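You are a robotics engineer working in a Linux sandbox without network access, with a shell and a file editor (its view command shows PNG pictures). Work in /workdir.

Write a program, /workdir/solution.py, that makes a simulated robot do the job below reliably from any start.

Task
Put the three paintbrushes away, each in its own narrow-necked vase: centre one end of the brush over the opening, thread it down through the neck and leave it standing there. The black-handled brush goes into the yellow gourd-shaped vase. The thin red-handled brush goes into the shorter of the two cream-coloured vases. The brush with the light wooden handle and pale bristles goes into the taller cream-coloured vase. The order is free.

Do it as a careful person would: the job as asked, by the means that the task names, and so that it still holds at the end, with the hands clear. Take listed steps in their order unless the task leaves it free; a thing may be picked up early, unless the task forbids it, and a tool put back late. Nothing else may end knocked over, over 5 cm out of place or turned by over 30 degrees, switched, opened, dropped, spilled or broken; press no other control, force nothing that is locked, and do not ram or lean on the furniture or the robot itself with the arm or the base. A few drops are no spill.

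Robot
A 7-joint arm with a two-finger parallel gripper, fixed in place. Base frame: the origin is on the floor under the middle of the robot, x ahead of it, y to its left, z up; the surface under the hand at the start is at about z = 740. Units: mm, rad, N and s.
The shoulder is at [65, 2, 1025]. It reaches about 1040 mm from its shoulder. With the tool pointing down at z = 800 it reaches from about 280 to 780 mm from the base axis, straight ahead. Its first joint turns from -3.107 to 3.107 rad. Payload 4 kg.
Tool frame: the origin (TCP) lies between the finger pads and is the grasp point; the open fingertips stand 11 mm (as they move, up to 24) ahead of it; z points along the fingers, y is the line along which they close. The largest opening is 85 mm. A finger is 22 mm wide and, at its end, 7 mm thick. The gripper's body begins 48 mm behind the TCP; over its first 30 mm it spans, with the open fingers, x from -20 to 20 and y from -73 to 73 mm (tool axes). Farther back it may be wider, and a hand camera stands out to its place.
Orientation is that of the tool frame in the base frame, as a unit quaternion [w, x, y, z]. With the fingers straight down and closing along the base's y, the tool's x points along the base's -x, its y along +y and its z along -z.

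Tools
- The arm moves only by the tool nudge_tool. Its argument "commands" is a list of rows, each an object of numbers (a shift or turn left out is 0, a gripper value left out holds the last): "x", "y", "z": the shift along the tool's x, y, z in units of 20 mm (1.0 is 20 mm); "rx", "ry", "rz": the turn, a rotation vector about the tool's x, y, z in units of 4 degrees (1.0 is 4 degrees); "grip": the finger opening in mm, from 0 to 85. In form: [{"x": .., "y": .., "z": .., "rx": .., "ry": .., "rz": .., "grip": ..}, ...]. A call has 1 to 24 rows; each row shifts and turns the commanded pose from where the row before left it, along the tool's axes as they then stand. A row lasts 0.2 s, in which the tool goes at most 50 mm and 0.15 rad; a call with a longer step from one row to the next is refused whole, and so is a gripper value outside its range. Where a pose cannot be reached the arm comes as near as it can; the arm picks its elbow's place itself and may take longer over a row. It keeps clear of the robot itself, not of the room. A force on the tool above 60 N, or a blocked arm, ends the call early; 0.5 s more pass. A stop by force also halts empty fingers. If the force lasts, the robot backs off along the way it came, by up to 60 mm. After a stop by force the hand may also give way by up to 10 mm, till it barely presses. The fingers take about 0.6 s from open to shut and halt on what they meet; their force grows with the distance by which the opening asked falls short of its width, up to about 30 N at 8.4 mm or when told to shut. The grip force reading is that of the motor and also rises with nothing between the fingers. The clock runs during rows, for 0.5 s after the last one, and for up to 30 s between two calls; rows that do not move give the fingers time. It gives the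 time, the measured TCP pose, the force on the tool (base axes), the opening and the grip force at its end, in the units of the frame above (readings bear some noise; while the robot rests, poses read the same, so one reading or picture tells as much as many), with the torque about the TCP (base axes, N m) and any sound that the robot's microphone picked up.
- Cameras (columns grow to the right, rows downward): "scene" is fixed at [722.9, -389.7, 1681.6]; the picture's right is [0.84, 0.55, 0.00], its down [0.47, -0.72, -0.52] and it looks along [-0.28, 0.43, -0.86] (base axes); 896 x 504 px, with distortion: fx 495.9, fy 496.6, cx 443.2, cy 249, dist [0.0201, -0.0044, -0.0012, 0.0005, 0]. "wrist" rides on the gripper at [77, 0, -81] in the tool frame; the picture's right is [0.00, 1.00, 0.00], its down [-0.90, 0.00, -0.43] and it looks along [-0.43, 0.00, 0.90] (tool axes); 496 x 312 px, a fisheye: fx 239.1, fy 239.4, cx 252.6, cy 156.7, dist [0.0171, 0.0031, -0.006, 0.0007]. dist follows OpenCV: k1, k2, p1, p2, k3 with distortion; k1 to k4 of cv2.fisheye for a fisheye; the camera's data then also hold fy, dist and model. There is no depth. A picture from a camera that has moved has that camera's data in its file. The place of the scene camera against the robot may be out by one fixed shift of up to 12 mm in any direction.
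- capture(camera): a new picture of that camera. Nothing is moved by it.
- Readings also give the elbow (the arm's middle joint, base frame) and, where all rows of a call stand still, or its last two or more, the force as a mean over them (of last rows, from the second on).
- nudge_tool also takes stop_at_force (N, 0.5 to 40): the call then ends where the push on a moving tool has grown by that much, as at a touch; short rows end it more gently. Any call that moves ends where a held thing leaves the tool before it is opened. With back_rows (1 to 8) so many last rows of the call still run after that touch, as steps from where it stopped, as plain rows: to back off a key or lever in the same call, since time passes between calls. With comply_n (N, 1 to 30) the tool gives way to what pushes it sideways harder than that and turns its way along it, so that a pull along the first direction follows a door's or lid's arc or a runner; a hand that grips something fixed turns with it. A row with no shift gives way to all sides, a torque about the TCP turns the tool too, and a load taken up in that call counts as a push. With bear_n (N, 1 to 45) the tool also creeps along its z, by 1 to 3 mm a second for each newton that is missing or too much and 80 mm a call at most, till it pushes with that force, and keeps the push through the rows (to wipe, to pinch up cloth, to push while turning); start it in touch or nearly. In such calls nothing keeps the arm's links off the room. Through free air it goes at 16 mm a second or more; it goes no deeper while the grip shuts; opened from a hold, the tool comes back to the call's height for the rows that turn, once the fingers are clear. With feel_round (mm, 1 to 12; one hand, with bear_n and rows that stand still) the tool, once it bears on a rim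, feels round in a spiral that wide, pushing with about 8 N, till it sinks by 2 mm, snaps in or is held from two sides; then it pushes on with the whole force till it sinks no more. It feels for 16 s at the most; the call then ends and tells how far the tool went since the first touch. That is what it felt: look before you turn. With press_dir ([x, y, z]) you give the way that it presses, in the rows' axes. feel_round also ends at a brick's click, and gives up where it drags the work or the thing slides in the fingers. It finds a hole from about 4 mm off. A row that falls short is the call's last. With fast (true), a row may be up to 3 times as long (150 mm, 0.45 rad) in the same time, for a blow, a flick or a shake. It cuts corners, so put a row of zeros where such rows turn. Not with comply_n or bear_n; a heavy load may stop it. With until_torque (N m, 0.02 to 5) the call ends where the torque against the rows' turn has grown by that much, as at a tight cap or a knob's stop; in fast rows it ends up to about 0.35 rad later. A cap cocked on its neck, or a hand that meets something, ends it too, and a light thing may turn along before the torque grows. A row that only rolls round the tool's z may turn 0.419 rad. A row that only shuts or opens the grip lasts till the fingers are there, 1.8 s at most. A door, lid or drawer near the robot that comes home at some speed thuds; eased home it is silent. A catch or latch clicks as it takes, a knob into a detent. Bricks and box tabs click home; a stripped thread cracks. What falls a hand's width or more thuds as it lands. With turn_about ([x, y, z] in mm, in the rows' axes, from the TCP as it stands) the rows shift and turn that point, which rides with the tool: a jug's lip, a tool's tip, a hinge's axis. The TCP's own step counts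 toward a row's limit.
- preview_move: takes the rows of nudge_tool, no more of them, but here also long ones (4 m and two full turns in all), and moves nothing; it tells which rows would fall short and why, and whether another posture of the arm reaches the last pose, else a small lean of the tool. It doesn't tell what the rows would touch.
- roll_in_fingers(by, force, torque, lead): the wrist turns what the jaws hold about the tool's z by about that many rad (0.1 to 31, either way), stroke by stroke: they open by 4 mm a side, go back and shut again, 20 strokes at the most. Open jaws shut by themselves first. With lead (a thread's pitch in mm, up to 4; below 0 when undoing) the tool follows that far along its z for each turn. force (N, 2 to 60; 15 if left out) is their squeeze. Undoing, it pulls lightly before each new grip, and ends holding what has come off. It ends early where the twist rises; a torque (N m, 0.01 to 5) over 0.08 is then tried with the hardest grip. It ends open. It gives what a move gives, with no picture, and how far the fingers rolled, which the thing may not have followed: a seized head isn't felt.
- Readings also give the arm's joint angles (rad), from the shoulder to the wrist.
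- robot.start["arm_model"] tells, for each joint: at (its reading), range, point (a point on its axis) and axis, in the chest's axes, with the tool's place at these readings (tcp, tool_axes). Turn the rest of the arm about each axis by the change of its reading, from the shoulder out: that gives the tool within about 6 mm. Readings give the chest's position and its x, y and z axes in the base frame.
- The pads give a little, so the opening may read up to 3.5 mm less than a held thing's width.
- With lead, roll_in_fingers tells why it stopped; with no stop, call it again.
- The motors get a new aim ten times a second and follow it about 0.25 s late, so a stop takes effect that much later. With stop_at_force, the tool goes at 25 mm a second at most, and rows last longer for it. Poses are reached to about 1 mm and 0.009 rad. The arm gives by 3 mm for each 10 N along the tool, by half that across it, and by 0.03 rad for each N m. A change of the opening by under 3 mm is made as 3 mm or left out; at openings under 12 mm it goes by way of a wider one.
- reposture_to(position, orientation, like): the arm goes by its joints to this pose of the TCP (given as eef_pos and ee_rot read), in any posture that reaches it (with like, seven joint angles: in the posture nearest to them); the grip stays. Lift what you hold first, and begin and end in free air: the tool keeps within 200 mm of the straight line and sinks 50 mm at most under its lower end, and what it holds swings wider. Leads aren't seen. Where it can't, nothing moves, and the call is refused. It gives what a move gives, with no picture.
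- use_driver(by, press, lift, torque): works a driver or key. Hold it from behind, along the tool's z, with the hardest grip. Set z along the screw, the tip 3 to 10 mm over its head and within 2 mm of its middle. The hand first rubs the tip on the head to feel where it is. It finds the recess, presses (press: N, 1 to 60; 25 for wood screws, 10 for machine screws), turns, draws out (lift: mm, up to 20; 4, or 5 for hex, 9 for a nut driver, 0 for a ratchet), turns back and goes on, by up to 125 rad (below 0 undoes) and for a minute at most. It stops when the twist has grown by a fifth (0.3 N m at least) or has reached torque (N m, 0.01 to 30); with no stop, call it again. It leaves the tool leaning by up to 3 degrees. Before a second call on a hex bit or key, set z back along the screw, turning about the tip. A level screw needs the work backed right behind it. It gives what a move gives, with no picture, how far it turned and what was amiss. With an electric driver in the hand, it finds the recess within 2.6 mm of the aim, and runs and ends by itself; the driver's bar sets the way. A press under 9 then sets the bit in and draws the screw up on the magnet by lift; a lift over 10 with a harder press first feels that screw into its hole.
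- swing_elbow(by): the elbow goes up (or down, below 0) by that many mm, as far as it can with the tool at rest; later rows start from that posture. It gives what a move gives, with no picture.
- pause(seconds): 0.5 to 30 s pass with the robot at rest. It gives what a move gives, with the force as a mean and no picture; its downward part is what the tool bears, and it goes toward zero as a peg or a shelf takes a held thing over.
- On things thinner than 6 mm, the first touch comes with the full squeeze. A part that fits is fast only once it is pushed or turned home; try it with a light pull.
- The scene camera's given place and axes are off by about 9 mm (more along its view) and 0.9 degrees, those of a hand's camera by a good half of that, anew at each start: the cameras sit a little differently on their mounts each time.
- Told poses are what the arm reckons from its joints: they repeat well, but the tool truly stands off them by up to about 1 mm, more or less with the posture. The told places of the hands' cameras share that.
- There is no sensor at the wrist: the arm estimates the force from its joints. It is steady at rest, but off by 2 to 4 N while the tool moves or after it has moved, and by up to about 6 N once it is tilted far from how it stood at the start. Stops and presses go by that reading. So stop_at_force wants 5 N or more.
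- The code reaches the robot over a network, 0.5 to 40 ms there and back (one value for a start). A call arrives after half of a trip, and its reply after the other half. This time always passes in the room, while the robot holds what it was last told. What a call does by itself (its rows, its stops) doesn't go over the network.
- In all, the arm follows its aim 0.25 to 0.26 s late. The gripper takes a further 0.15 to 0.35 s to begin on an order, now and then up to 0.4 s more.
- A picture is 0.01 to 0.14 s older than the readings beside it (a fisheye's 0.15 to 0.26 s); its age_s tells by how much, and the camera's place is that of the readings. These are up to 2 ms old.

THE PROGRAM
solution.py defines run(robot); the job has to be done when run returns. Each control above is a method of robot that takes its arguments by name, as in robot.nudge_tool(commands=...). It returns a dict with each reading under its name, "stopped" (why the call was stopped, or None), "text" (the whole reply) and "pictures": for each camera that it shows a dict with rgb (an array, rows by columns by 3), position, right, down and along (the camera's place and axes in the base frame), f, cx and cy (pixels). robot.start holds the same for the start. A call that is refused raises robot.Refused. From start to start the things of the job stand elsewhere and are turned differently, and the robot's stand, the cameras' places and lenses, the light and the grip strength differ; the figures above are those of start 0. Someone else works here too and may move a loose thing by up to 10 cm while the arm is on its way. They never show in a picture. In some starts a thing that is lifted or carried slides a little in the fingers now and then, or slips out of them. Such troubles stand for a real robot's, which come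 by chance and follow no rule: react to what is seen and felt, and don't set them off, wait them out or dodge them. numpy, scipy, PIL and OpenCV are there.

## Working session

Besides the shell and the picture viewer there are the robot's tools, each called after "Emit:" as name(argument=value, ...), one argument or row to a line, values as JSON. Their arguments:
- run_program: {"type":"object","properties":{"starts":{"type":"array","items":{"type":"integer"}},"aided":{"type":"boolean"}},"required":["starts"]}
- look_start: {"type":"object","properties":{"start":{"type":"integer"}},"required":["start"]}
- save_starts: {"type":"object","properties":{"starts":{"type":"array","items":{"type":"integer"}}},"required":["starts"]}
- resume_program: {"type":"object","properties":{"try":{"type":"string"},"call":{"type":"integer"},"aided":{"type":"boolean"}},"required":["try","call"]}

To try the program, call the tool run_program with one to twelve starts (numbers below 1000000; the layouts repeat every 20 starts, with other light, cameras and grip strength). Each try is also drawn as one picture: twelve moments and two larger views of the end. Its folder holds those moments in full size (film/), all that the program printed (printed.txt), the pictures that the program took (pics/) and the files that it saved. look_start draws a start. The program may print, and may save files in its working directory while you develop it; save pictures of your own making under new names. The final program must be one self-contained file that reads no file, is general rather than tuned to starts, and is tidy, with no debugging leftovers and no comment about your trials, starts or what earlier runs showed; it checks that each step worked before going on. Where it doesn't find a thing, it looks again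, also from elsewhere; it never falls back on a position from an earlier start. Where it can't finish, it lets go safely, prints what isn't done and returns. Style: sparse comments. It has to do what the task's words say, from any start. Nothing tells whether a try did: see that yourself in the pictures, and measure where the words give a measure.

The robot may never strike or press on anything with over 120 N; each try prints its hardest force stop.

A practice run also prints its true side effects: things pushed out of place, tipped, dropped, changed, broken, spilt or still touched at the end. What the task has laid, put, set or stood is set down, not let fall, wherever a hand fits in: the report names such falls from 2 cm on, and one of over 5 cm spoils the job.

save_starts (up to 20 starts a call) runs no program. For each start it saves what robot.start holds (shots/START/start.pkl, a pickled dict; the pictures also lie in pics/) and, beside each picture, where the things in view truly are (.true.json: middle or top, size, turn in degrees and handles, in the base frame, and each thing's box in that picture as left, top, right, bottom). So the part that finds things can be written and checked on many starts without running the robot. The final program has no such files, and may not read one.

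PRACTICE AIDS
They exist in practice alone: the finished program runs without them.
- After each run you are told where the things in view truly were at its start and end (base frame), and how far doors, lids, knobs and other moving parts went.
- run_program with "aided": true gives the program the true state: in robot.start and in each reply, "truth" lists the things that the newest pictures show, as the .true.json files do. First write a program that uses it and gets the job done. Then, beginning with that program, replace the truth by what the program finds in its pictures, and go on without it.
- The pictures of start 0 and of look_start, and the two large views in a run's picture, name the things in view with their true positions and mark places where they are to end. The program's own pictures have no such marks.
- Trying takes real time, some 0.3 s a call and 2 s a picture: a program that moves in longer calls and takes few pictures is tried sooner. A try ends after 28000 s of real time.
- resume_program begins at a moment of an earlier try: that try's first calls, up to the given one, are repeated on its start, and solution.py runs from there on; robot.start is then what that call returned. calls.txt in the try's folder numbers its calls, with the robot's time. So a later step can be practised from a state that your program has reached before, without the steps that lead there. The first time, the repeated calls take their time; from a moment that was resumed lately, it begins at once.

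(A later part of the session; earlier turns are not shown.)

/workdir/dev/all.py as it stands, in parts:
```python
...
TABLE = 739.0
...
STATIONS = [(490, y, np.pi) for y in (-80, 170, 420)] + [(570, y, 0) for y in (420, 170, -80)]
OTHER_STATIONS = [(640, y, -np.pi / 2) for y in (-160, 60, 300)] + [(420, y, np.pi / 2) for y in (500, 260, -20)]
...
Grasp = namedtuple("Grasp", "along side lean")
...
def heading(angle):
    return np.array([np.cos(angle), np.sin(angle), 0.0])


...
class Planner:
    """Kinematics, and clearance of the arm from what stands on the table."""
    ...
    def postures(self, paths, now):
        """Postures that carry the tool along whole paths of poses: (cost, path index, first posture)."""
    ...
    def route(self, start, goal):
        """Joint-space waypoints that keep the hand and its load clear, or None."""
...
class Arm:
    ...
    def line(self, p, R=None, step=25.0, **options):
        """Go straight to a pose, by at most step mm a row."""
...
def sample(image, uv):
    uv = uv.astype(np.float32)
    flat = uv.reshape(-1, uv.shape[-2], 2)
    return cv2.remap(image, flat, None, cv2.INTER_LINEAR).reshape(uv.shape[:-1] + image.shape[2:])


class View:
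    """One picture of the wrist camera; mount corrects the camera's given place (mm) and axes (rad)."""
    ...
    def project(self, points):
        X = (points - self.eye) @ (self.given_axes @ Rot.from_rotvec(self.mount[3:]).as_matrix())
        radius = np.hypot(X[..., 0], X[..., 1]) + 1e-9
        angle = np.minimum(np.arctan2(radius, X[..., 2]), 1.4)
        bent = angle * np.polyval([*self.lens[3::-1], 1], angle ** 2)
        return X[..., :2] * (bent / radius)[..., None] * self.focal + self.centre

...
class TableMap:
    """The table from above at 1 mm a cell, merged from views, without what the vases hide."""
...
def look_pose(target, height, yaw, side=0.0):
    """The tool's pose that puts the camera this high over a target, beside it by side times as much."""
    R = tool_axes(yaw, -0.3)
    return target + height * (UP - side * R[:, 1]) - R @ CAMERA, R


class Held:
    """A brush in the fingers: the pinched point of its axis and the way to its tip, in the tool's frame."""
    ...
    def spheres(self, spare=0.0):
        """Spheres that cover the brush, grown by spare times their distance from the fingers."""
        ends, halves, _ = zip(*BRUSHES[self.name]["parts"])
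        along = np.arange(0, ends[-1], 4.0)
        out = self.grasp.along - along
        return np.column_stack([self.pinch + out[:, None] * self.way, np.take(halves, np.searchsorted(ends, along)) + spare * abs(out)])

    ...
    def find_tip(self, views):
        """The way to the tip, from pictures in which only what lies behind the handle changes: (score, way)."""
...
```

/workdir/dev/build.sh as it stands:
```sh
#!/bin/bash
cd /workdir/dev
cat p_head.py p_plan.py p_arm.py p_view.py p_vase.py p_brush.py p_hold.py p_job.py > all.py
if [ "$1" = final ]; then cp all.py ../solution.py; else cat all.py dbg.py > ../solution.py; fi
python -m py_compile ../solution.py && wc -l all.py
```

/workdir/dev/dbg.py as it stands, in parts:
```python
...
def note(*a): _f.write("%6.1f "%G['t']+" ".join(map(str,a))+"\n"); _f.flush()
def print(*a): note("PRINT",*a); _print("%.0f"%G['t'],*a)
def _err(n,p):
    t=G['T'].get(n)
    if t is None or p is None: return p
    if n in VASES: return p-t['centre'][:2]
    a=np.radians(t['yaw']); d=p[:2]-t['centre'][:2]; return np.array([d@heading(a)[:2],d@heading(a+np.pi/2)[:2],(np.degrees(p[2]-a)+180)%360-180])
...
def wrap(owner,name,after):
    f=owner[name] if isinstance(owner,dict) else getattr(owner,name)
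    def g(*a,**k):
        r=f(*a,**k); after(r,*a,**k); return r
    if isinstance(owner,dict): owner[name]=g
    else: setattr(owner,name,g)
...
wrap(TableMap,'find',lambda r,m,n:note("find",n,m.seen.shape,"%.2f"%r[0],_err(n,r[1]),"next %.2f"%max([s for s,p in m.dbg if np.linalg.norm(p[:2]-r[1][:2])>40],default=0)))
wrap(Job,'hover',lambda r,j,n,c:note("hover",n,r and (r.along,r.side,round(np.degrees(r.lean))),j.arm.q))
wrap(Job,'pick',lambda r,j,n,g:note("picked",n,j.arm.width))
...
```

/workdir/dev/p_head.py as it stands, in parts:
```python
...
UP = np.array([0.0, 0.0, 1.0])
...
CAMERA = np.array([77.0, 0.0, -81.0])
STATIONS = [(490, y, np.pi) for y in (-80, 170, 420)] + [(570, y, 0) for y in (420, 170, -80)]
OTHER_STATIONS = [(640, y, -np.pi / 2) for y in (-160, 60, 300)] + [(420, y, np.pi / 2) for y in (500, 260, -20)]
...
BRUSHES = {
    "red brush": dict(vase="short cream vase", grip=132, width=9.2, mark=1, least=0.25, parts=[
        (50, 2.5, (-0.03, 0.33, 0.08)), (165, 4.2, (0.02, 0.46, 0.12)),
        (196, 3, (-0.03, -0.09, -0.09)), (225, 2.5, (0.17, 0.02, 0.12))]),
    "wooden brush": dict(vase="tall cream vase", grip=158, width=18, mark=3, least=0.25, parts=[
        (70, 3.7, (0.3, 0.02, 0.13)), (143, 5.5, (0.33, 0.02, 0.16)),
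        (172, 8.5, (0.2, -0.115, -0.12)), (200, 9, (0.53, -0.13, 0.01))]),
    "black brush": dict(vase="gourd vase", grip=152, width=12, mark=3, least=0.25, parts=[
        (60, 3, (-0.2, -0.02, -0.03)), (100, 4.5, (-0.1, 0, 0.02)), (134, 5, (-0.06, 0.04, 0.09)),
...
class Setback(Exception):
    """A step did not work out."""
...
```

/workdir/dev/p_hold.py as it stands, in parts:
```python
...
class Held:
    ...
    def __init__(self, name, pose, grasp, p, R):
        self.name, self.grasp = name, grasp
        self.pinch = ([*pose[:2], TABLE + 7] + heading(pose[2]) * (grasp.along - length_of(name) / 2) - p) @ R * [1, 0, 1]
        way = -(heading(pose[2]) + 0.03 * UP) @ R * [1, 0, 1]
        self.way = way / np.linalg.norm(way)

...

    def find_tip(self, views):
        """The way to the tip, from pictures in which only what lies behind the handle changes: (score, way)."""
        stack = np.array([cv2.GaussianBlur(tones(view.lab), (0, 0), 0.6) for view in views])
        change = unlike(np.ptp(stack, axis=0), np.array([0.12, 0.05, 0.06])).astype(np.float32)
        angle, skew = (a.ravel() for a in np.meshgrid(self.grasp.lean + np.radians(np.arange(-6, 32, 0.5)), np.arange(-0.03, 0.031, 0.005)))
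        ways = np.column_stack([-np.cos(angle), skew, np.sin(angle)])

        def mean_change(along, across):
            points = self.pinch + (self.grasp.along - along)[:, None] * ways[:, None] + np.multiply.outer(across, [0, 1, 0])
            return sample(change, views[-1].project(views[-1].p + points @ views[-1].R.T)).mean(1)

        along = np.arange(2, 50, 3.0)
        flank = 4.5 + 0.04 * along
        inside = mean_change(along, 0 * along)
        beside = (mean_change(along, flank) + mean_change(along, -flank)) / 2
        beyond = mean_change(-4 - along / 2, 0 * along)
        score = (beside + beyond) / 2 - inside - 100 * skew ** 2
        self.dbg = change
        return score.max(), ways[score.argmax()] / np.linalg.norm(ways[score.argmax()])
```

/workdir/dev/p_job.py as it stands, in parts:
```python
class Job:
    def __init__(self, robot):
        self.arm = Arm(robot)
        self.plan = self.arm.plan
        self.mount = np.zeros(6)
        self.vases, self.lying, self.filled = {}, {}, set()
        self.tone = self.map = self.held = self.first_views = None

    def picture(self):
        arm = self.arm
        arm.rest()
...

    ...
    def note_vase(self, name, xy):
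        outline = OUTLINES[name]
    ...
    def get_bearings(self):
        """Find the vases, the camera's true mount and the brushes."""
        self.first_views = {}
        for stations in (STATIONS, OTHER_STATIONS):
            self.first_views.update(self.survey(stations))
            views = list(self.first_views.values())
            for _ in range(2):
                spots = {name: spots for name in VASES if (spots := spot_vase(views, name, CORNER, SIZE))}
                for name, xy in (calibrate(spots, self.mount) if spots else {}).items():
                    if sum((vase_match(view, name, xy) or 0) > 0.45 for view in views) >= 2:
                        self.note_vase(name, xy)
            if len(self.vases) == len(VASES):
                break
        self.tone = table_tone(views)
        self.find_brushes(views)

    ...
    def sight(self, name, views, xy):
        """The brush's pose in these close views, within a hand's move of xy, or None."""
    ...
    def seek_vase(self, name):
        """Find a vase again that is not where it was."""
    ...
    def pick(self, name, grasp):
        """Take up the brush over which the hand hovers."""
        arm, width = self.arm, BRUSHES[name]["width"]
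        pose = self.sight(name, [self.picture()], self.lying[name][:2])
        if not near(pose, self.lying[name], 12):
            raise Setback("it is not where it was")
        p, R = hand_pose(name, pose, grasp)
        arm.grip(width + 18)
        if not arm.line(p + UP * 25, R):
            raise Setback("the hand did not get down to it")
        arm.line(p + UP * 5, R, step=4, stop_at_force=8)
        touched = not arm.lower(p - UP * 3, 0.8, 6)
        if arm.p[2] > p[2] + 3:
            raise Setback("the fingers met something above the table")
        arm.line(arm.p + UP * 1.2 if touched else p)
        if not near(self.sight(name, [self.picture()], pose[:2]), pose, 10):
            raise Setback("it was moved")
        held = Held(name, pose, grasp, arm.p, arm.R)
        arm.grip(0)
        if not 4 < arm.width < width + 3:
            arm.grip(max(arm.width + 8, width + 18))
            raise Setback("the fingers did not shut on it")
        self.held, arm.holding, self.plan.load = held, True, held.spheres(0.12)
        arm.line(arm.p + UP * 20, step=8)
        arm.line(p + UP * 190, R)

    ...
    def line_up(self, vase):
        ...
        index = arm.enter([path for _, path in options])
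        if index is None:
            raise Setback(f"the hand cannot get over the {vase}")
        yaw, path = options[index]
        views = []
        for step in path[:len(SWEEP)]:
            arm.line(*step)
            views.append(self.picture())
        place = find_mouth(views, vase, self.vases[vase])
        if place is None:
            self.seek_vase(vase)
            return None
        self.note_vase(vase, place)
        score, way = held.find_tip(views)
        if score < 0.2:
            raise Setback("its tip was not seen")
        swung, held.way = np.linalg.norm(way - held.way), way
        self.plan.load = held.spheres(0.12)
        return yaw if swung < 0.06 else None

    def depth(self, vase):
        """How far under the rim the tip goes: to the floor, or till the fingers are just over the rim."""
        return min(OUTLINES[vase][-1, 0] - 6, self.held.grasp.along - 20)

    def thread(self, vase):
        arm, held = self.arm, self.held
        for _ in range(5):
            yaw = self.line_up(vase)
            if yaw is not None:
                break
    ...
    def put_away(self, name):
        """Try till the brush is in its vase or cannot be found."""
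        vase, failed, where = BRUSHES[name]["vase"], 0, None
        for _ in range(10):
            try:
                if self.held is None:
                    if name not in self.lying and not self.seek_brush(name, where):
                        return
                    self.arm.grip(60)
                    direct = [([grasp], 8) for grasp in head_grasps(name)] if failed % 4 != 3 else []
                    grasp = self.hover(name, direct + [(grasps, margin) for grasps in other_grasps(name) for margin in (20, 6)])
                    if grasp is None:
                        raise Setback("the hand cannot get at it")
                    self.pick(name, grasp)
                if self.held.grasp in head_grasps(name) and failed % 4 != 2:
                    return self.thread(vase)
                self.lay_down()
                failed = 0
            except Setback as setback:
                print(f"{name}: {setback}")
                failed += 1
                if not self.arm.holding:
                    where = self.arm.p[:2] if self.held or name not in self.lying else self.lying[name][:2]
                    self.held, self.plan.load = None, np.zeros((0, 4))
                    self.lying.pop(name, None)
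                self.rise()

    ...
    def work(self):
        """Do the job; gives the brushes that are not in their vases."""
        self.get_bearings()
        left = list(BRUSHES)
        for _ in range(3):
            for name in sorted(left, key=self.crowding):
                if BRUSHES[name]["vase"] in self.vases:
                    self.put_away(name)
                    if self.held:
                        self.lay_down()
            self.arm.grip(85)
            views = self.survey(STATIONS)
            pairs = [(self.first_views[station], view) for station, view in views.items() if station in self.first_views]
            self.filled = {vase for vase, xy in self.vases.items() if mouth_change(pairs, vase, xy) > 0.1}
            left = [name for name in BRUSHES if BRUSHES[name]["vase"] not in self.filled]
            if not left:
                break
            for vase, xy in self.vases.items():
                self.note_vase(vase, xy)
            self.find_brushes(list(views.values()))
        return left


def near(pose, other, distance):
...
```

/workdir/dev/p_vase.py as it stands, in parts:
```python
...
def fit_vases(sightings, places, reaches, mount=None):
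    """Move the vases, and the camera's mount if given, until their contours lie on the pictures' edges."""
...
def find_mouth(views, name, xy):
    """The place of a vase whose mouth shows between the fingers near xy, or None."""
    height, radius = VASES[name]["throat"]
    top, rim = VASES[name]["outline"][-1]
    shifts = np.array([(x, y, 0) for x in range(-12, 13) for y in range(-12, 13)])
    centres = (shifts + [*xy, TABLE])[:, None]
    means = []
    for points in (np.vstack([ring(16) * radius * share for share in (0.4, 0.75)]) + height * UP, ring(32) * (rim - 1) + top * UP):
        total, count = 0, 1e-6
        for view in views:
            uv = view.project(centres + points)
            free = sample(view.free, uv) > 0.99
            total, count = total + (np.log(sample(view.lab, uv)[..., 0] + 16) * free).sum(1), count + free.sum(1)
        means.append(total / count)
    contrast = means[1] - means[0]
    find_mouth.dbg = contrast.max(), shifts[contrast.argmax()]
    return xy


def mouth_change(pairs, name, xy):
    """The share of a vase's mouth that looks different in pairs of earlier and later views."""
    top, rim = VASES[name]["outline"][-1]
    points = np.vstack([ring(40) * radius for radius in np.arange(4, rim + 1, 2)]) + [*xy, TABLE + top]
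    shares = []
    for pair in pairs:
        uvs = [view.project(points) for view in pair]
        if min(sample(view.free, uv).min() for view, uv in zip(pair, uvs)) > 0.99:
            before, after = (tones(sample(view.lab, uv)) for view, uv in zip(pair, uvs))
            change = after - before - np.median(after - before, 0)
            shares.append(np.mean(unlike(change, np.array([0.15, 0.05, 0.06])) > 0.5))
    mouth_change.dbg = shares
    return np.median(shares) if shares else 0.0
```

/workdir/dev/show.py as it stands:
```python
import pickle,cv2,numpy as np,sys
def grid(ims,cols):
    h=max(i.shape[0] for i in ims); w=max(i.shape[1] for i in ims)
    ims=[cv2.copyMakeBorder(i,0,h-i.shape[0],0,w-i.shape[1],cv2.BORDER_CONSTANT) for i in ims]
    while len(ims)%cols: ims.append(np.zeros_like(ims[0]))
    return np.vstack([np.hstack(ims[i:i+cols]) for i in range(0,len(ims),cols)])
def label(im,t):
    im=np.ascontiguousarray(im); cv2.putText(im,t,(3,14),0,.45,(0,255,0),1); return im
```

```bash
cd /workdir/runs; awk '$1>385 && $1<480' 006_start2/notes.txt | cut -c1-190 | head -50; echo; grep -v "vase \[" 006_start3/notes.txt | cut -c1-190 | head -90
```

```text
 386.7 hover red brush (132, 1, 22) [-0.5  0.4  0.2  2.  -0.4  1.1 -0.5]
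 387.7 find red brush (461, 461) 0.43 [ 9.7 -2.8  0.6] next 0.23
 395.3 stop stopped in row 11: the force on the tool changed by as much as was asked; the commanded pose now lies on the r [340.7, -130.6, 765.4] [1.7, -2.2, 1.3]
 398.0 stop stopped in row 7: the force on the tool changed by as much as was asked; the commanded pose now lies on the ro [340.9, -130.7, 765.5] [1.9, -0.8, 1.5]
 398.0 lower False [ 0.2 -0.2  3.1]
 399.7 find red brush (461, 461) 0.30 [ 1.6 -3.7  0.3] next 0.20
 404.3 picked red brush 9.2
 418.4 mouth short cream vase (np.float64(1.4639452828307662), array([-1,  0,  0])) [0. 0.]
 418.4 vase short cream vase [ 642.2 -208.2] [0.2 0.8]
 418.4 tip 0.52 angle 33.0 was 23.7 skew -0.005 centre err [-10.4  -0.8   1.7] tilt 88
 428.4 mouth short cream vase (np.float64(1.051635056597719), array([-11,  -1,   0])) [0. 0.]
 428.4 vase short cream vase [ 642.2 -208.2] [0.2 0.8]
 428.4 tip 0.63 angle 28.5 was 33.0 skew 0.005 centre err [-9.4 -0.5  3.4] tilt 79
 437.6 mouth short cream vase (np.float64(1.246915797011651), array([-1, -1,  0])) [0. 0.]
 437.6 vase short cream vase [ 642.2 -208.2] [0.2 0.8]
 437.6 tip 0.56 angle 29.5 was 28.5 skew 0.005 centre err [-9.5 -0.8  2.7] tilt 84
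 441.2 stop stopped in row 7: the force on the tool changed by as much as was asked; the commanded pose now lies on the ro [642.6, -188.3, 1002.4] [3.9, 0.0, 0.8]
 443.1 moved short cream vase [642.0, -209.0, 797.0] [636.0, -204.0, 800.0] 119.0 7
 443.1 stop stopped in row 4: the force on the tool changed by as much as was asked; the commanded pose now lies on the ro [643.1, -188.4, 1001.1] [1.9, -1.2, -0.7]
 443.1 lower False [ 0.9 -0.2 26.4]
 444.2 moved short cream vase [636.0, -204.0, 800.0] [642.0, -209.0, 797.0] 119.0 0
 444.2 PRINT red brush: it did not go down the neck
 455.3 mouth short cream vase (np.float64(4.176406194426274), array([-12, -10,   0])) [0. 0.]
 455.3 vase short cream vase [ 642.2 -208.2] [0.2 0.8]
 455.3 tip 0.62 angle 17.5 was 29.5 skew 0.005 centre err [-9.4 -0.1  0.6] tilt 70
 467.2 mouth short cream vase (np.float64(0.9565915439970185), array([-7, -1,  0])) [0. 0.]
 467.2 vase short cream vase [ 642.2 -208.2] [0.2 0.8]
 467.2 tip 0.57 angle 17.5 was 17.5 skew 0.005 centre err [-9.7 -0.7  0.7] tilt 82
 470.7 moved short cream vase [642.0, -209.0, 797.0] [645.0, -209.0, 799.0] 117.0 3
 470.7 stop stopped in row 7: the force on the tool changed by as much as was asked; the commanded pose now lies on the ro [642.4, -188.1, 996.4] [2.9, -0.3, -0.8]
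 471.4 moved short cream vase [645.0, -209.0, 799.0] [642.0, -209.0, 797.0] 116.0 0
 473.2 lower True [-0.6  0.9  0.5]
 475.7 moved short cream vase [642.0, -209.0, 797.0] [643.0, -212.0, 798.0] 116.0 3
 475.7 lower True [-0.5 -0.7 -0. ]
 476.6 stop stopped in row 3: the held thing left the tool; the commanded pose is now the measured one [641.2, -188.5, 909.2] [3.0, 0.8, -0.4]
 476.6 PRINT red brush: it slipped out of the fingers
 478.3 moved red brush [640.0, -247.0, 848.0] [623.0, -354.0, 4.0] 99.0 72

  13.8 find red brush (641, 1081) 0.54 [ 2.6  5.7 -0.7] next 0.23
  13.8 find wooden brush (641, 1081) 0.62 [-1.5 -4.3 -1.6] next 0.40
  13.8 find black brush (641, 1081) 0.40 [-5.4 -4.2  0.9] next 0.25
  13.8 mount [ 0.   0.1 -4.7  0.5 -0.2 -0.1] 3
  13.8 ===== red brush
  20.2 hover red brush (132, 1, 22) [-0.3  0.6  0.2  1.7 -0.4  1.2 -0.6]
  21.2 find red brush (461, 461) 0.44 [3.5 1.3 1. ] next 0.30
  29.1 stop stopped in row 10: the force on the tool changed by as much as was asked; the commanded pose now lies on the r [439.2, -91.2, 765.6] [0.7, -0.8, 2.1]
  32.3 stop stopped in row 8: the force on the tool changed by as much as was asked; the commanded pose now lies on the ro [439.2, -91.0, 765.7] [-0.3, 0.5, 3.4]
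  32.3 lower False [0.7 0.1 3.3]
  34.0 find red brush (461, 461) 0.40 [ 2.7  0.2 -0.7] next 0.21
  38.6 picked red brush 9.1
  52.5 mouth short cream vase (np.float64(1.616144711075278), array([-1, -4,  0])) [0. 0.]
  52.5 tip 0.53 angle 34.0 was 23.3 skew -0.025 centre err [-2.   0.8 -1.4] tilt 89
  62.8 mouth short cream vase (np.float64(3.635180988773821), array([ 12, -12,   0])) [0. 0.]
  62.8 tip 0.36 angle 31.5 was 34.0 skew -0.030 centre err [-0.7  0.2 -1.7] tilt 78
  66.9 stop stopped in row 9: the force on the tool changed by as much as was asked; the commanded pose now lies on the ro [618.0, -152.4, 991.4] [-0.1, 0.3, -0.6]
  68.9 lower True [-0.4  0.2 -0.3]
  71.5 lower True [ 0.   0.6 -0.3]
  73.8 lower True [-0.2 -0.6  0.4]
  76.0 moved red brush [644.0, -103.0, 752.0] [634.0, -106.0, 744.0] -69.0 36
  79.6 end red brush [ 19.  86. -53.] 36
  79.6 ===== wooden brush
  89.7 hover wooden brush (158, 1, 22) [1.  0.7 0.1 1.5 0.4 1.2 1. ]
  90.7 find wooden brush (461, 461) 0.70 [ 1.9  0.3 -0. ] next 0.23
  97.8 lower True [ 0.1 -0.   2.4]
  99.5 find wooden brush (461, 461) 0.62 [2.3 0.4 1.1] next 0.20
 104.3 picked wooden brush 17.9
 118.3 mouth tall cream vase (np.float64(1.3938143726349144), array([-5,  3,  0])) [0. 0.]
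 118.3 tip 0.52 angle 26.0 was 23.5 skew -0.005 centre err [-4.1  1.1 -1.7] tilt 87
 122.7 lower True [-0.3 -0.2  0.5]
 125.6 lower True [0.1 0.5 0.1]
 128.3 lower True [ 0.6 -0.1 -0. ]
 134.2 end wooden brush [ 4.  6. 30.] 81
 134.2 ===== black brush
 139.3 hover black brush (114.0, 1, -12) [ 0.1  0.5 -0.2  1.8  0.   1.   2.6]
 140.3 find black brush (461, 461) 0.46 [ 0.   4.4 -0.7] next 0.19
 147.5 stop stopped in row 10: the force on the tool changed by as much as was asked; the commanded pose now lies on the r [404.1, 97.5, 765.0] [1.6, 0.1, 2.0]
 150.4 stop stopped in row 8: the force on the tool changed by as much as was asked; the commanded pose now lies on the ro [403.8, 97.5, 764.9] [0.2, -0.4, 2.4]
 150.4 lower False [-0.2 -0.2  3.1]
 152.1 find black brush (461, 461) 0.37 [-0.9  1.8  1.4] next 0.25
 153.9 moved black brush [424.0, 97.0, 746.0] [423.0, 93.0, 746.0] 166.0 15
 157.0 picked black brush 11.2
 164.2 lower True [ 0.3 -0.1  0.6]
 167.1 laid {'red brush': array([434.2, -67.5,   5. ]), 'wooden brush': array([457.4, 273.2,   2.1]), 'black brush': array([500. , -70. ,   2.1])}
 172.8 hover black brush (152, 1, 22) [ 0.   0.4 -0.3  2.   0.7  0.8  1.3]
 173.8 find black brush (461, 461) 0.45 [-0.   1.2  1.1] next 0.22
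 181.2 stop stopped in row 10: the force on the tool changed by as much as was asked; the commanded pose now lies on the r [468.2, -19.7, 765.6] [1.0, 0.3, 2.3]
 184.0 stop stopped in row 8: the force on the tool changed by as much as was asked; the commanded pose now lies on the ro [468.2, -18.5, 765.5] [0.1, -1.9, 2.0]
 184.0 lower False [0.4 0.5 3.1]
 185.7 find black brush (461, 461) 0.45 [-0.1  2.9  0.3] next 0.17
 190.0 stop stopped in row 6: the held thing left the tool; the commanded pose is now the measured one [468.3, -19.8, 912.8] [-0.4, -1.0, -0.4]
 190.0 PRINT black brush: it slipped out of the fingers
 198.5 find black brush (461, 461) 0.48 [ 4.3 -0.3  1.1] next 0.19
 203.4 hover black brush (152, 1, 22) [ 0.3  0.3 -0.   2.1  0.6  0.7  1.3]
 204.4 find black brush (461, 461) 0.42 [-0.1  0.6  0.1] next 0.25
 211.5 lower True [ 0.7 -0.4  3. ]
 213.3 find black brush (461, 461) 0.37 [2.8 0.6 1.3] next 0.14
 217.7 picked black brush 12.0
 232.2 mouth gourd vase (np.float64(1.5615153967764899), array([-3,  3,  0])) [0. 0.]
 232.2 tip 0.53 angle 30.0 was 24.0 skew 0.000 centre err [-2.8 -0.4 -1.4] tilt 91
 242.8 mouth gourd vase (np.float64(1.3777645724497276), array([-2,  2,  0])) [0. 0.]
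 242.8 tip 0.67 angle 29.5 was 30.0 skew -0.010 centre err [-3.2  0.7 -0.3] tilt 85
 247.2 lower True [ 0.3 -0.3 -0.5]
 250.2 lower True [ 0.5  0.  -0.8]
 252.7 lower True [-0.4 -0.6 -0. ]
 258.8 end black brush [ 4.  2. 25.] 85
 276.1 change gourd vase 0.57 [74.4 57.5 55.6]
 276.1 change short cream vase 0.85 [83.1 87.2]
 276.1 change tall cream vase 0.44 [78.  34.5 43.6]
```

```bash
cd /workdir/dev; cat > data2.py <<'EOF'
import glob,os,pickle,time
from show import grid,label
np.set_printoptions(precision=2,suppress=True,linewidth=200)
def load(run,tag=''):
    out=[]
    for l in pickle.load(open(f'/workdir/runs/{run}/log2.pkl','rb')):
        if tag not in l['tag']: continue
        pic=dict(l['pic']); pic['rgb']=cv2.imdecode(pic['rgb'],1); h=None
        if l['held']:
            h=Held.__new__(Held); h.__dict__.update(l['held']); h.grasp=Grasp(*h.grasp)
        v=View(pic,l['p'],l['R'],l['width'],l['mount'],h.spheres() if h else ()); v.rgb=pic['rgb']; v.held=h; v.l=l; v.tag=l['tag']; v.truth=l['truth']; out.append(v)
    return out
def runs(pat): return sorted(os.path.basename(os.path.dirname(p)) for p in glob.glob(f'/workdir/runs/{pat}/log2.pkl'))
def bgr(lab): return (np.clip(cv2.cvtColor(lab,cv2.COLOR_Lab2BGR),0,1)*255).astype(np.uint8)
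def err(t,p):
    a=np.radians(t['yaw']); d=p[:2]-t['centre'][:2]; return np.array([d@heading(a)[:2],d@heading(a+np.pi/2)[:2],(np.degrees(p[2]-a)+180)%360-180])
EOF
cat > u1.py <<'EOF'
exec(open('all.py').read()); exec(open('data2.py').read())
import sys
ims=[]
for run in sys.argv[2:]:
    V=[v for v in load(run,'line_up') if 'seek' not in v.tag]
    for i in range(0,len(V),4):
        S=V[i:i+4]; h=S[0].held
        if sys.argv[1] not in h.name: continue
        s,w=h.find_tip(S); v=S[-1]
        row=[x.rgb[...,::-1] for x in S]+[np.dstack([(h.dbg*255).astype(np.uint8)]*3)]
        row=[cv2.resize(x[190:312,228:280],None,fx=3,fy=3,interpolation=cv2.INTER_CUBIC) for x in row]
        u=(v.project(v.p+v.R@(h.pinch+w*h.grasp.along))-[228,190]+.5)*3; cv2.circle(row[-1],tuple(u.astype(int)),3,(0,0,255),-1)
        row[0]=label(row[0],f'{run[4:]} {v.l["time"]:.0f} {s:.2f}'); ims+=row
cv2.imwrite('../m0.png',grid(ims[:40],10))
EOF
python u1.py red 006_start1 006_start2 006_start3
```

```text
(no output)
```

View /workdir/m0.png

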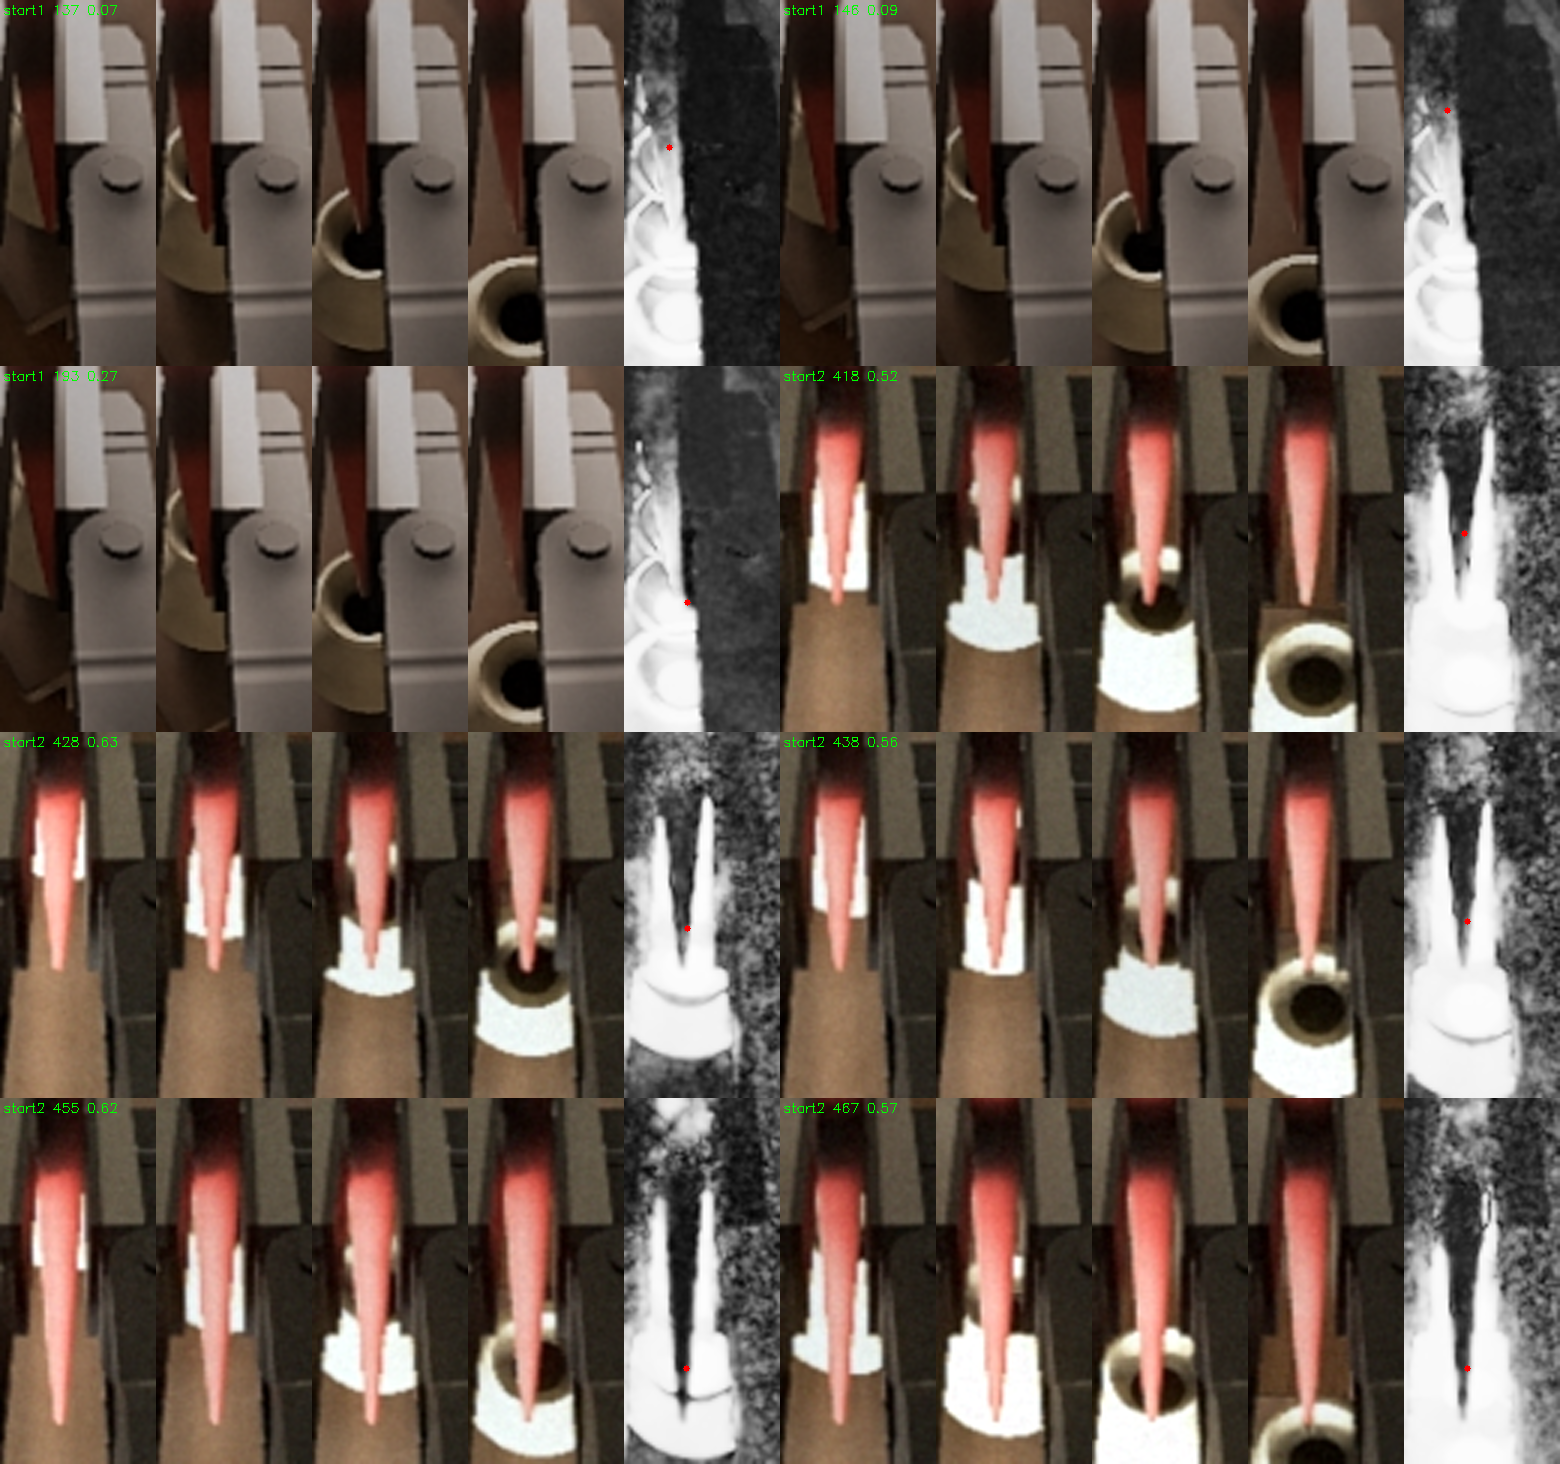

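```bash
cd /workdir/dev; python - <<'EOF'
s=open('p_hold.py').read()
a=s.index('    def find_tip')
s=s[:a]+'''    def find_tip(self, views):
        """The way to the tip, from pictures in which only what lies behind the handle changes: (score, way)."""
        view = views[-1]
        change = np.sqrt(np.var([v.lab for v in views], axis=0) @ np.float32([1, 0.3, 0.3]))
        angle, skew = (a.ravel() for a in np.meshgrid(self.grasp.lean + np.radians(np.arange(-9, 32, 0.4)), np.arange(-0.024, 0.025, 0.003)))
        ways = np.column_stack([-np.cos(angle), skew, np.sin(angle)])
        along = np.linspace(0, self.grasp.along - 35, 50)
        points = view.p + (self.pinch + (self.grasp.along - along)[:, None] * ways[:, None]) @ view.R.T
        uv = view.project(points)
        half = np.interp(along, (0, 120), BRUSHES[self.name]["taper"]) * view.focal[0] / np.linalg.norm(points - view.eye, axis=2)
        ridge = 0
        for side in (1, -1):
            inner, outer = (sample(change, uv + side * reach[..., None] * [1, 0]) for reach in (np.maximum(half - 2, 0), half + 2))
            ridge = ridge + np.clip((outer - inner) / (outer + 3), 0, 1)
        rows = -np.gradient(uv[..., 1], axis=1)
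        score = ((ridge - 0.3) * rows).sum(1) - 5000 * skew ** 2
        self.dbg = change / 30
        return score.max(), ways[score.argmax()] / np.linalg.norm(ways[score.argmax()])
'''
open('p_hold.py','w').write(s)
s=open('p_head.py').read()
s=s.replace("width=9.2, ","width=9.2, taper=(1.3, 4.5), ").replace("width=18, ","width=18, taper=(2.3, 6), ").replace("width=12, ","width=12, taper=(2, 5.3), ")
open('p_head.py','w').write(s)
EOF
./build.sh; cat > u1.py <<'EOF'
exec(open('all.py').read()); exec(open('data2.py').read())
import sys
ims=[]
for run in [r for p in sys.argv[2:] for r in runs(p)]:
    V=[v for v in load(run,'line_up') if 'seek' not in v.tag]
    while len(V)>=4:
        if np.ptp([v.l['time'] for v in V[:4]])>9: V=V[1:]; continue
        S=V[:4]; V=V[4:]; h=S[0].held
        if sys.argv[1] not in h.name: continue
        s,w=h.find_tip(S); v=S[-1]
        row=[S[1].rgb[...,::-1],np.dstack([(np.clip(h.dbg,0,1)*255).astype(np.uint8)]*3)]
        row=[cv2.resize(x[205:312,234:272],None,fx=2.6,fy=2.6,interpolation=cv2.INTER_CUBIC) for x in row]
        u=(v.project(v.p+v.R@(h.pinch+w*h.grasp.along))-[234,205]+.5)*2.6
        for r in row: cv2.line(r,tuple((u+[6,0]).astype(int)),tuple((u+[20,0]).astype(int)),(0,0,255),1); cv2.line(r,tuple((u+[0,6]).astype(int)),tuple((u+[0,20]).astype(int)),(0,0,255),1)
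        ims.append(label(np.hstack(row),f'{run[9:]} t{v.l["time"]:.0f} s{s:.0f} a{np.degrees(np.arcsin(w[2])):.0f} k{w[1]*1000:.0f}'))
for i in range(0,len(ims),32): cv2.imwrite(f'../m{i//32}.png',grid(ims[i:i+32],8))
print(len(ims))
EOF
python u1.py brush '006*'
```

```text
995 all.py
19
```

View /workdir/m0.png

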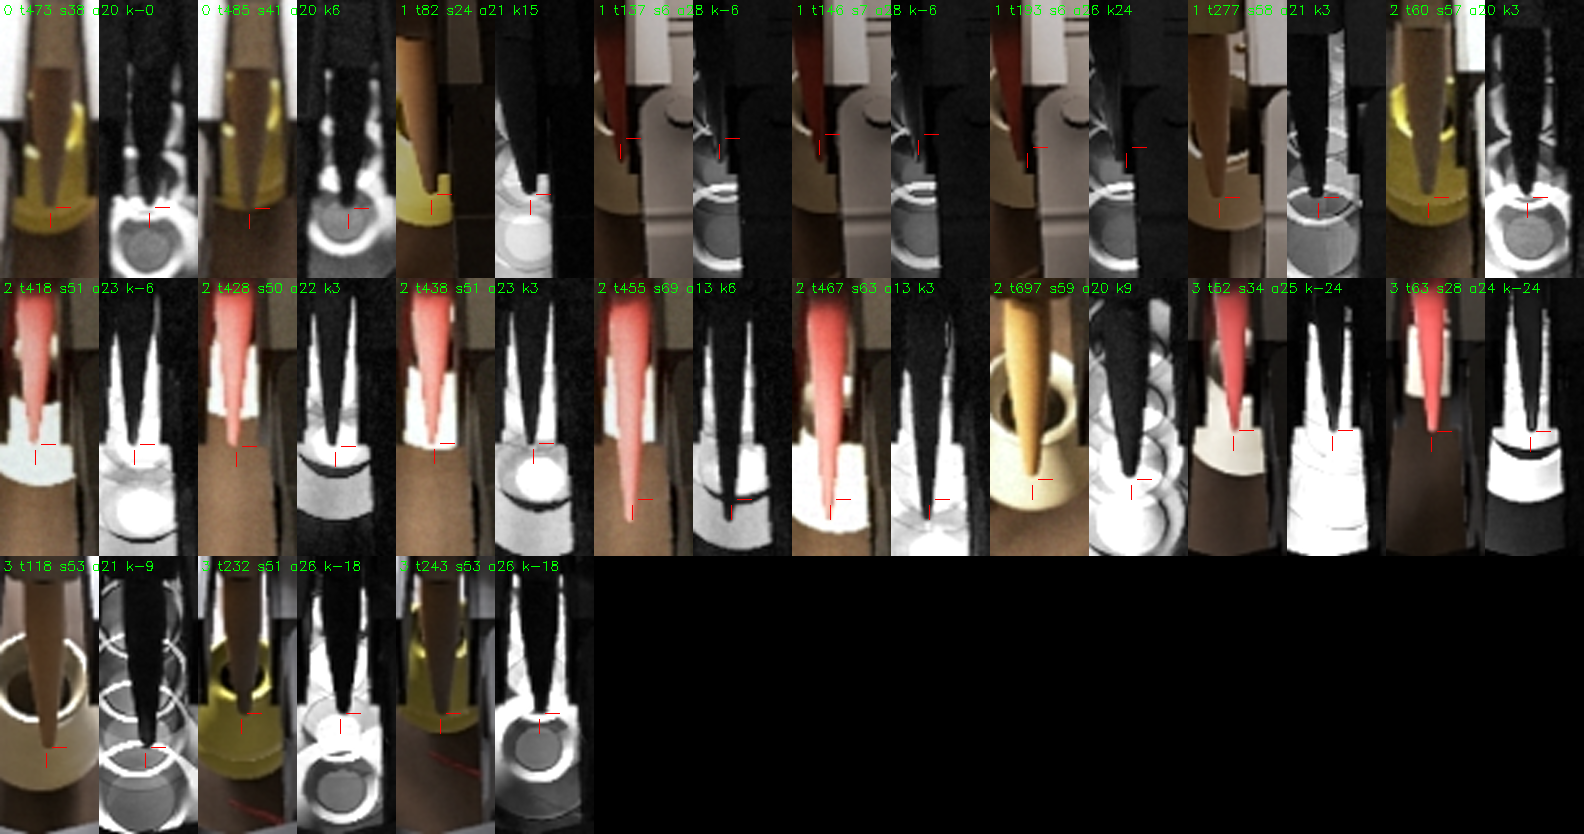

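```bash
cd /workdir/dev; cat > u2.py <<'EOF'
exec(open('all.py').read()); exec(open('data2.py').read())
st=pickle.load(open('../shots/0/start.pkl','rb')); pl=Planner(st); q=np.array(st['joint angles'])
print(pl.limits.T)
for x,y,yaw in STATIONS+OTHER_STATIONS:
    poses=[look_pose(np.array([x,y,TABLE]),450,yaw+d) for d in (0,.3,-.3)]
    P=pl.postures([[p] for p in poses],q)
    print((x,y,round(yaw,1)),poses[0][0],len(P),[(round(c,1),i,pl.route(q,qq) is not None) for c,i,qq in P[:3]],P[0][2] if P else '')
    if P: q=P[0][2]
EOF
python u2.py; grep -m3 refused ../runs/006_start0/notes.txt
```

```text
[[-3.05 -2.2  -3.05  0.03 -3.05 -2.04 -3.05]
 [ 3.05  2.2   3.05  2.53  3.05  2.04  3.05]]
(490, -80, 3.1) [ 539.62  -80.   1088.86] 0 [] 
(490, 170, 3.1) [ 539.62  170.   1088.86] 0 [] 
(490, 420, 3.1) [ 539.62  420.   1088.86] 0 [] 
(570, 420, 0) [ 520.38  420.   1088.86] 49 [(np.float64(2.4), np.int64(1), True), (np.float64(2.5), np.int64(1), True), (np.float64(2.5), np.int64(1), True)] [ 0.75  0.55 -0.07  1.02  0.18  1.31 -0.53]
(570, 170, 0) [ 520.38  170.   1088.86] 50 [(np.float64(0.4), np.int64(0), True), (np.float64(0.5), np.int64(1), True), (np.float64(0.5), np.int64(1), True)] [ 0.45  0.23  0.03  1.5   0.13  1.14 -0.46]
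(570, -80, 0) [ 520.38  -80.   1088.86] 48 [(np.float64(0.4), np.int64(2), True), (np.float64(0.5), np.int64(2), True), (np.float64(0.5), np.int64(0), True)] [-0.07  0.16  0.04  1.59  0.06  1.1  -0.21]
(640, -160, -1.6) [ 640.   -110.38 1088.86] 28 [(np.float64(0.9), np.int64(1), True), (np.float64(1.0), np.int64(1), True), (np.float64(1.1), np.int64(1), True)] [-0.    0.56  0.09  1.    0.23  1.47 -1.2 ]
(640, 60, -1.6) [ 640.    109.62 1088.86] 20 [(np.float64(0.7), np.int64(1), True), (np.float64(0.7), np.int64(1), True), (np.float64(0.8), np.int64(1), True)] [ 0.37  0.66  0.07  0.82  0.26  1.66 -1.56]
(640, 300, -1.6) [ 640.    349.62 1088.86] 0 [] 
(420, 500, 1.6) [ 420.    450.38 1088.86] 48 [(np.float64(1.6), np.int64(2), True), (np.float64(1.7), np.int64(2), True), (np.float64(1.7), np.int64(2), True)] [ 0.77  0.42 -0.13  1.23 -0.06  1.22  0.4 ]
(420, 260, 1.6) [ 420.    210.38 1088.86] 47 [(np.float64(0.6), np.int64(2), True), (np.float64(0.8), np.int64(2), True), (np.float64(0.8), np.int64(2), True)] [ 0.32  0.08 -0.05  1.68 -0.25  1.2   0.96]
(420, -20, 1.6) [ 420.    -69.62 1088.86] 49 [(np.float64(0.8), np.int64(2), True), (np.float64(0.8), np.int64(2), True), (np.float64(0.9), np.int64(0), True)] [-0.36  0.11  0.1   1.65 -0.31  1.44  1.79]
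```

```bash
cd /workdir/dev; python - <<'EOF'
s=open('p_head.py').read()
a=s.index('STATIONS = '); b=s.index('SWEEP')
s=s[:a]+'''# Places to look from, as (x, y, yaw of the hand).
STATIONS = [(470, -90, 1.6), (470, 180, 1.6), (470, 450, 1.6), (560, 420, 0), (560, 170, 0), (560, -80, 0),
            (600, -140, -1.4), (580, 160, -1.2)]
OTHER_STATIONS = [(660, -180, -0.8), (660, 60, -0.6), (660, 300, -0.4), (520, 560, 0.8), (380, 330, 0.8),
                  (380, 60, 0.4), (380, -180, 0)]
'''+s[b:]
open('p_head.py','w').write(s)

s=open('p_hold.py').read()
s=s.replace("TABLE + 7] + heading","TABLE + 5] + heading")
s=s.replace('''        way = -(heading(pose[2]) + 0.03 * UP) @ R * [1, 0, 1]
''','''        way = -heading(pose[2]) @ R * [1, 0, 1]
''')
s=s.replace('''        change = np.sqrt(np.var([v.lab for v in views], axis=0) @''','''        fingers = (view.free == 0) & (abs(np.indices(view.free.shape)[1] - view.centre[0]) < 60)
        labs = [v.lab + np.float32([16, 0, 0]) for v in views]
        labs = [lab * np.median(labs[-1][fingers, 0] / lab[fingers, 0]) for lab in labs]
        change = np.sqrt(np.var(labs, axis=0) @''')
s=s.replace("np.arange(-9, 32, 0.4)","np.arange(-12, 32, 0.4)")
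open('p_hold.py','w').write(s)

s=open('p_vase.py').read()
a=s.index('        means.append(total'); b=s.index('def mouth_change')
s=s[:a]+'''        means.append(np.where(count > 0.6 * len(points), total / count, np.nan))
    contrast = np.nan_to_num(means[1] - means[0])
    rough = xy + shifts[contrast.argmax(), :2]
    fine = fit_vases([(view, name) for view in views], {name: rough}, (3, 2))[name]
    find_mouth.dbg = contrast.max(), rough - xy, fine - xy
    return fine if contrast.max() > 0.5 else None


'''+s[b:]
open('p_vase.py','w').write(s)

s=open('p_job.py').read()
a=s.index('        touched = not'); b=s.index('        held = Held')
s=s[:a]+'''        touched = not arm.line(p - UP * 5, step=0.8, stop_at_force=6) and arm.p[2] > p[2] - 3
        if arm.p[2] > p[2] + 3:
            raise Setback("the fingers met something above the table")
        arm.line(arm.p + UP * 1.2 if touched else p)
        if not near(self.sight(name, [self.picture()], pose[:2]), pose, 12) and not near(self.doubted.get(name), pose, 8):
            self.doubted[name] = pose
            raise Setback("it does not show between the fingers")
'''+s[b:]
s=s.replace("self.vases, self.lying, self.filled = {}, {}, set()","self.vases, self.lying, self.doubted, self.filled = {}, {}, {}, set()")
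s=s.replace("if score < 0.2:","if score < 3:")
s=s.replace("            for _ in range(2):\n                spots","            for _ in range(1):\n                spots")
open('p_job.py','w').write(s)
s=open('dbg.py').read()
s=s.replace("wrap(Job,'hover'","""_find=TableMap.find
def _cheat(m,n):
    s,p=_find(m,n); t=G['T'].get(n)
    if CHEAT and t and t['centre'][2]<760:
        c=np.array([*t['centre'][:2],np.radians(t['yaw'])]); inside=np.all(c[:2]>m.corner) and np.all(c[:2]<m.corner+m.seen.shape)
        if inside and (s<.26 or np.abs(_err(n,p)).max()>10): note("CHEAT",n); return .5,c
    return s,p
TableMap.find=_cheat; CHEAT=True
wrap(Job,'hover'""")
open('dbg.py','w').write(s)
EOF
./build.sh; python u2.py | cut -c1-60; python u1.py brush '006*'; cat > u3.py <<'EOF'
exec(open('all.py').read()); exec(open('data2.py').read())
import sys
for run in [r for p in sys.argv[1:] for r in runs(p)]:
    V=[v for v in load(run,'line_up') if 'seek' not in v.tag]
    while len(V)>=4:
        if np.ptp([v.l['time'] for v in V[:4]])>9: V=V[1:]; continue
        S=V[:4]; V=V[4:]; n=BRUSHES[S[0].held.name]['vase']; t=np.array(S[0].truth[n]['centre'][:2])
        find_mouth(S,n,t); d=find_mouth.dbg
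        neg=[]
        for a in range(6): find_mouth(S,n,t+heading(a*1.047)[:2]*40); neg.append(find_mouth.dbg[0])
        print(run,n[:5],'%.2f'%d[0],d[1],d[2].round(1),'survey',(S[0].l['vases'][n]-t).round(1),'neg %.2f'%max(neg))
EOF
python u3.py '006*'
```

```text
1004 all.py
[[-3.05 -2.2  -3.05  0.03 -3.05 -2.04 -3.05]
 [ 3.05  2.2   3.05  2.53  3.05  2.04  3.05]]
(470, -90, 1.6) [ 471.45 -139.6  1088.86] 45 [(np.float64(2.
(470, 180, 1.6) [ 471.45  130.4  1088.86] 48 [(np.float64(0.
(470, 450, 1.6) [ 471.45  400.4  1088.86] 46 [(np.float64(0.
(560, 420, 0) [ 510.38  420.   1088.86] 50 [(np.float64(1.3)
(560, 170, 0) [ 510.38  170.   1088.86] 49 [(np.float64(0.4)
(560, -80, 0) [ 510.38  -80.   1088.86] 47 [(np.float64(0.4)
(600, -140, -1.4) [ 591.57  -91.1  1088.86] 45 [(np.float64(
(580, 160, -1.2) [ 562.02  206.25 1088.86] 40 [(np.float64(0
(660, -180, -0.8) [ 625.43 -144.4  1088.86] 48 [(np.float64(
(660, 60, -0.6) [ 619.04   88.02 1088.86] 46 [(np.float64(0.
(660, 300, -0.4) [ 614.29  319.32 1088.86] 51 [(np.float64(0
(520, 560, 0.8) [ 485.43  524.4  1088.86] 49 [(np.float64(0.
(380, 330, 0.8) [ 345.43  294.4  1088.86] 46 [(np.float64(0.
(380, 60, 0.4) [ 334.29   40.68 1088.86] 50 [(np.float64(0.5
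(380, -180, 0) [ 330.38 -180.   1088.86] 49 [(np.float64(0.7
19
006_start0 gourd 1.32 [1. 1.] [ 0.  -0.3] survey [2.1 1. ] neg 0.31
006_start0 gourd 1.16 [0. 1.] [ 0.3 -0.5] survey [2.1 1. ] neg 0.32
006_start1 gourd 1.33 [-1.  2.] [-1.1  1.1] survey [-1.2  0.4] neg 0.38
006_start1 short 1.43 [1. 1.] [-0.4  0.7] survey [0.  0.7] neg 0.39
006_start1 short 1.43 [1. 1.] [-0.3  0.7] survey [0.  0.7] neg 0.40
006_start1 short 1.49 [1. 1.] [-0.7  0.4] survey [0.  0.7] neg 0.40
006_start1 tall  1.33 [-1.  1.] [-2.6 -0. ] survey [-1.2  1.2] neg 0.32
006_start2 gourd 1.52 [0. 2.] [-0.3  1.3] survey [-0.1  0.3] neg 0.41
006_start2 short 1.48 [0. 1.] [-0.5  0.4] survey [0.2 0.8] neg 0.77
006_start2 short 0.91 [2. 0.] [-0.8  0.6] survey [0.2 0.8] neg 0.86
006_start2 short 1.25 [-1.  0.] [-0.7  0.7] survey [0.2 0.8] neg 0.65
006_start2 short 0.80 [-10.   6.] [-12.2   4.9] survey [0.2 0.8] neg 0.80
006_start2 short 0.96 [-7.  1.] [-5.7  1.2] survey [0.2 0.8] neg 0.51
006_start2 tall  1.41 [-1.  2.] [-0.1  0.4] survey [0.4 0.6] neg 0.64
006_start3 short 1.61 [ 2. -2.] [ 3.5 -1.8] survey [4.5 2.6] neg 0.64
006_start3 short 1.06 [0. 1.] [ 3.1 -1.5] survey [4.5 2.6] neg 0.53
006_start3 tall  1.40 [-1.  5.] [-0.2  4.4] survey [4.3 2.2] neg 0.49
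006_start3 gourd 1.56 [1. 5.] [1.9 4.3] survey [3.8 2.1] neg 0.37
006_start3 gourd 1.37 [2. 4.] [1.6 4. ] survey [3.8 2.1] neg 0.34
```

```bash
cd /workdir/dev; python - <<'EOF'
s=open('p_job.py').read()
a=s.index('        place = find_mouth'); b=s.index('    def depth')
s=s[:a]+'''        score, way = held.find_tip(views)
        if score > 3:
            swung, held.way = np.linalg.norm(way - held.way), way
            self.plan.load = held.spheres(0.12)
            if swung > 0.07:
                return None
        place = find_mouth(views, vase, self.vases[vase])
        if place is None:
            self.seek_vase(vase)
            return None
        if score <= 3:
            raise Setback("its tip was not seen")
        self.note_vase(vase, place)
        return yaw

'''+s[b:]
s=s.replace("for _ in range(10):\n            try","for _ in range(8):\n            try").replace("        for _ in range(3):\n            for name in sorted","        for _ in range(2):\n            for name in sorted")
open('p_job.py','w').write(s)
EOF
./build.sh
```

```text
1007 all.py
```

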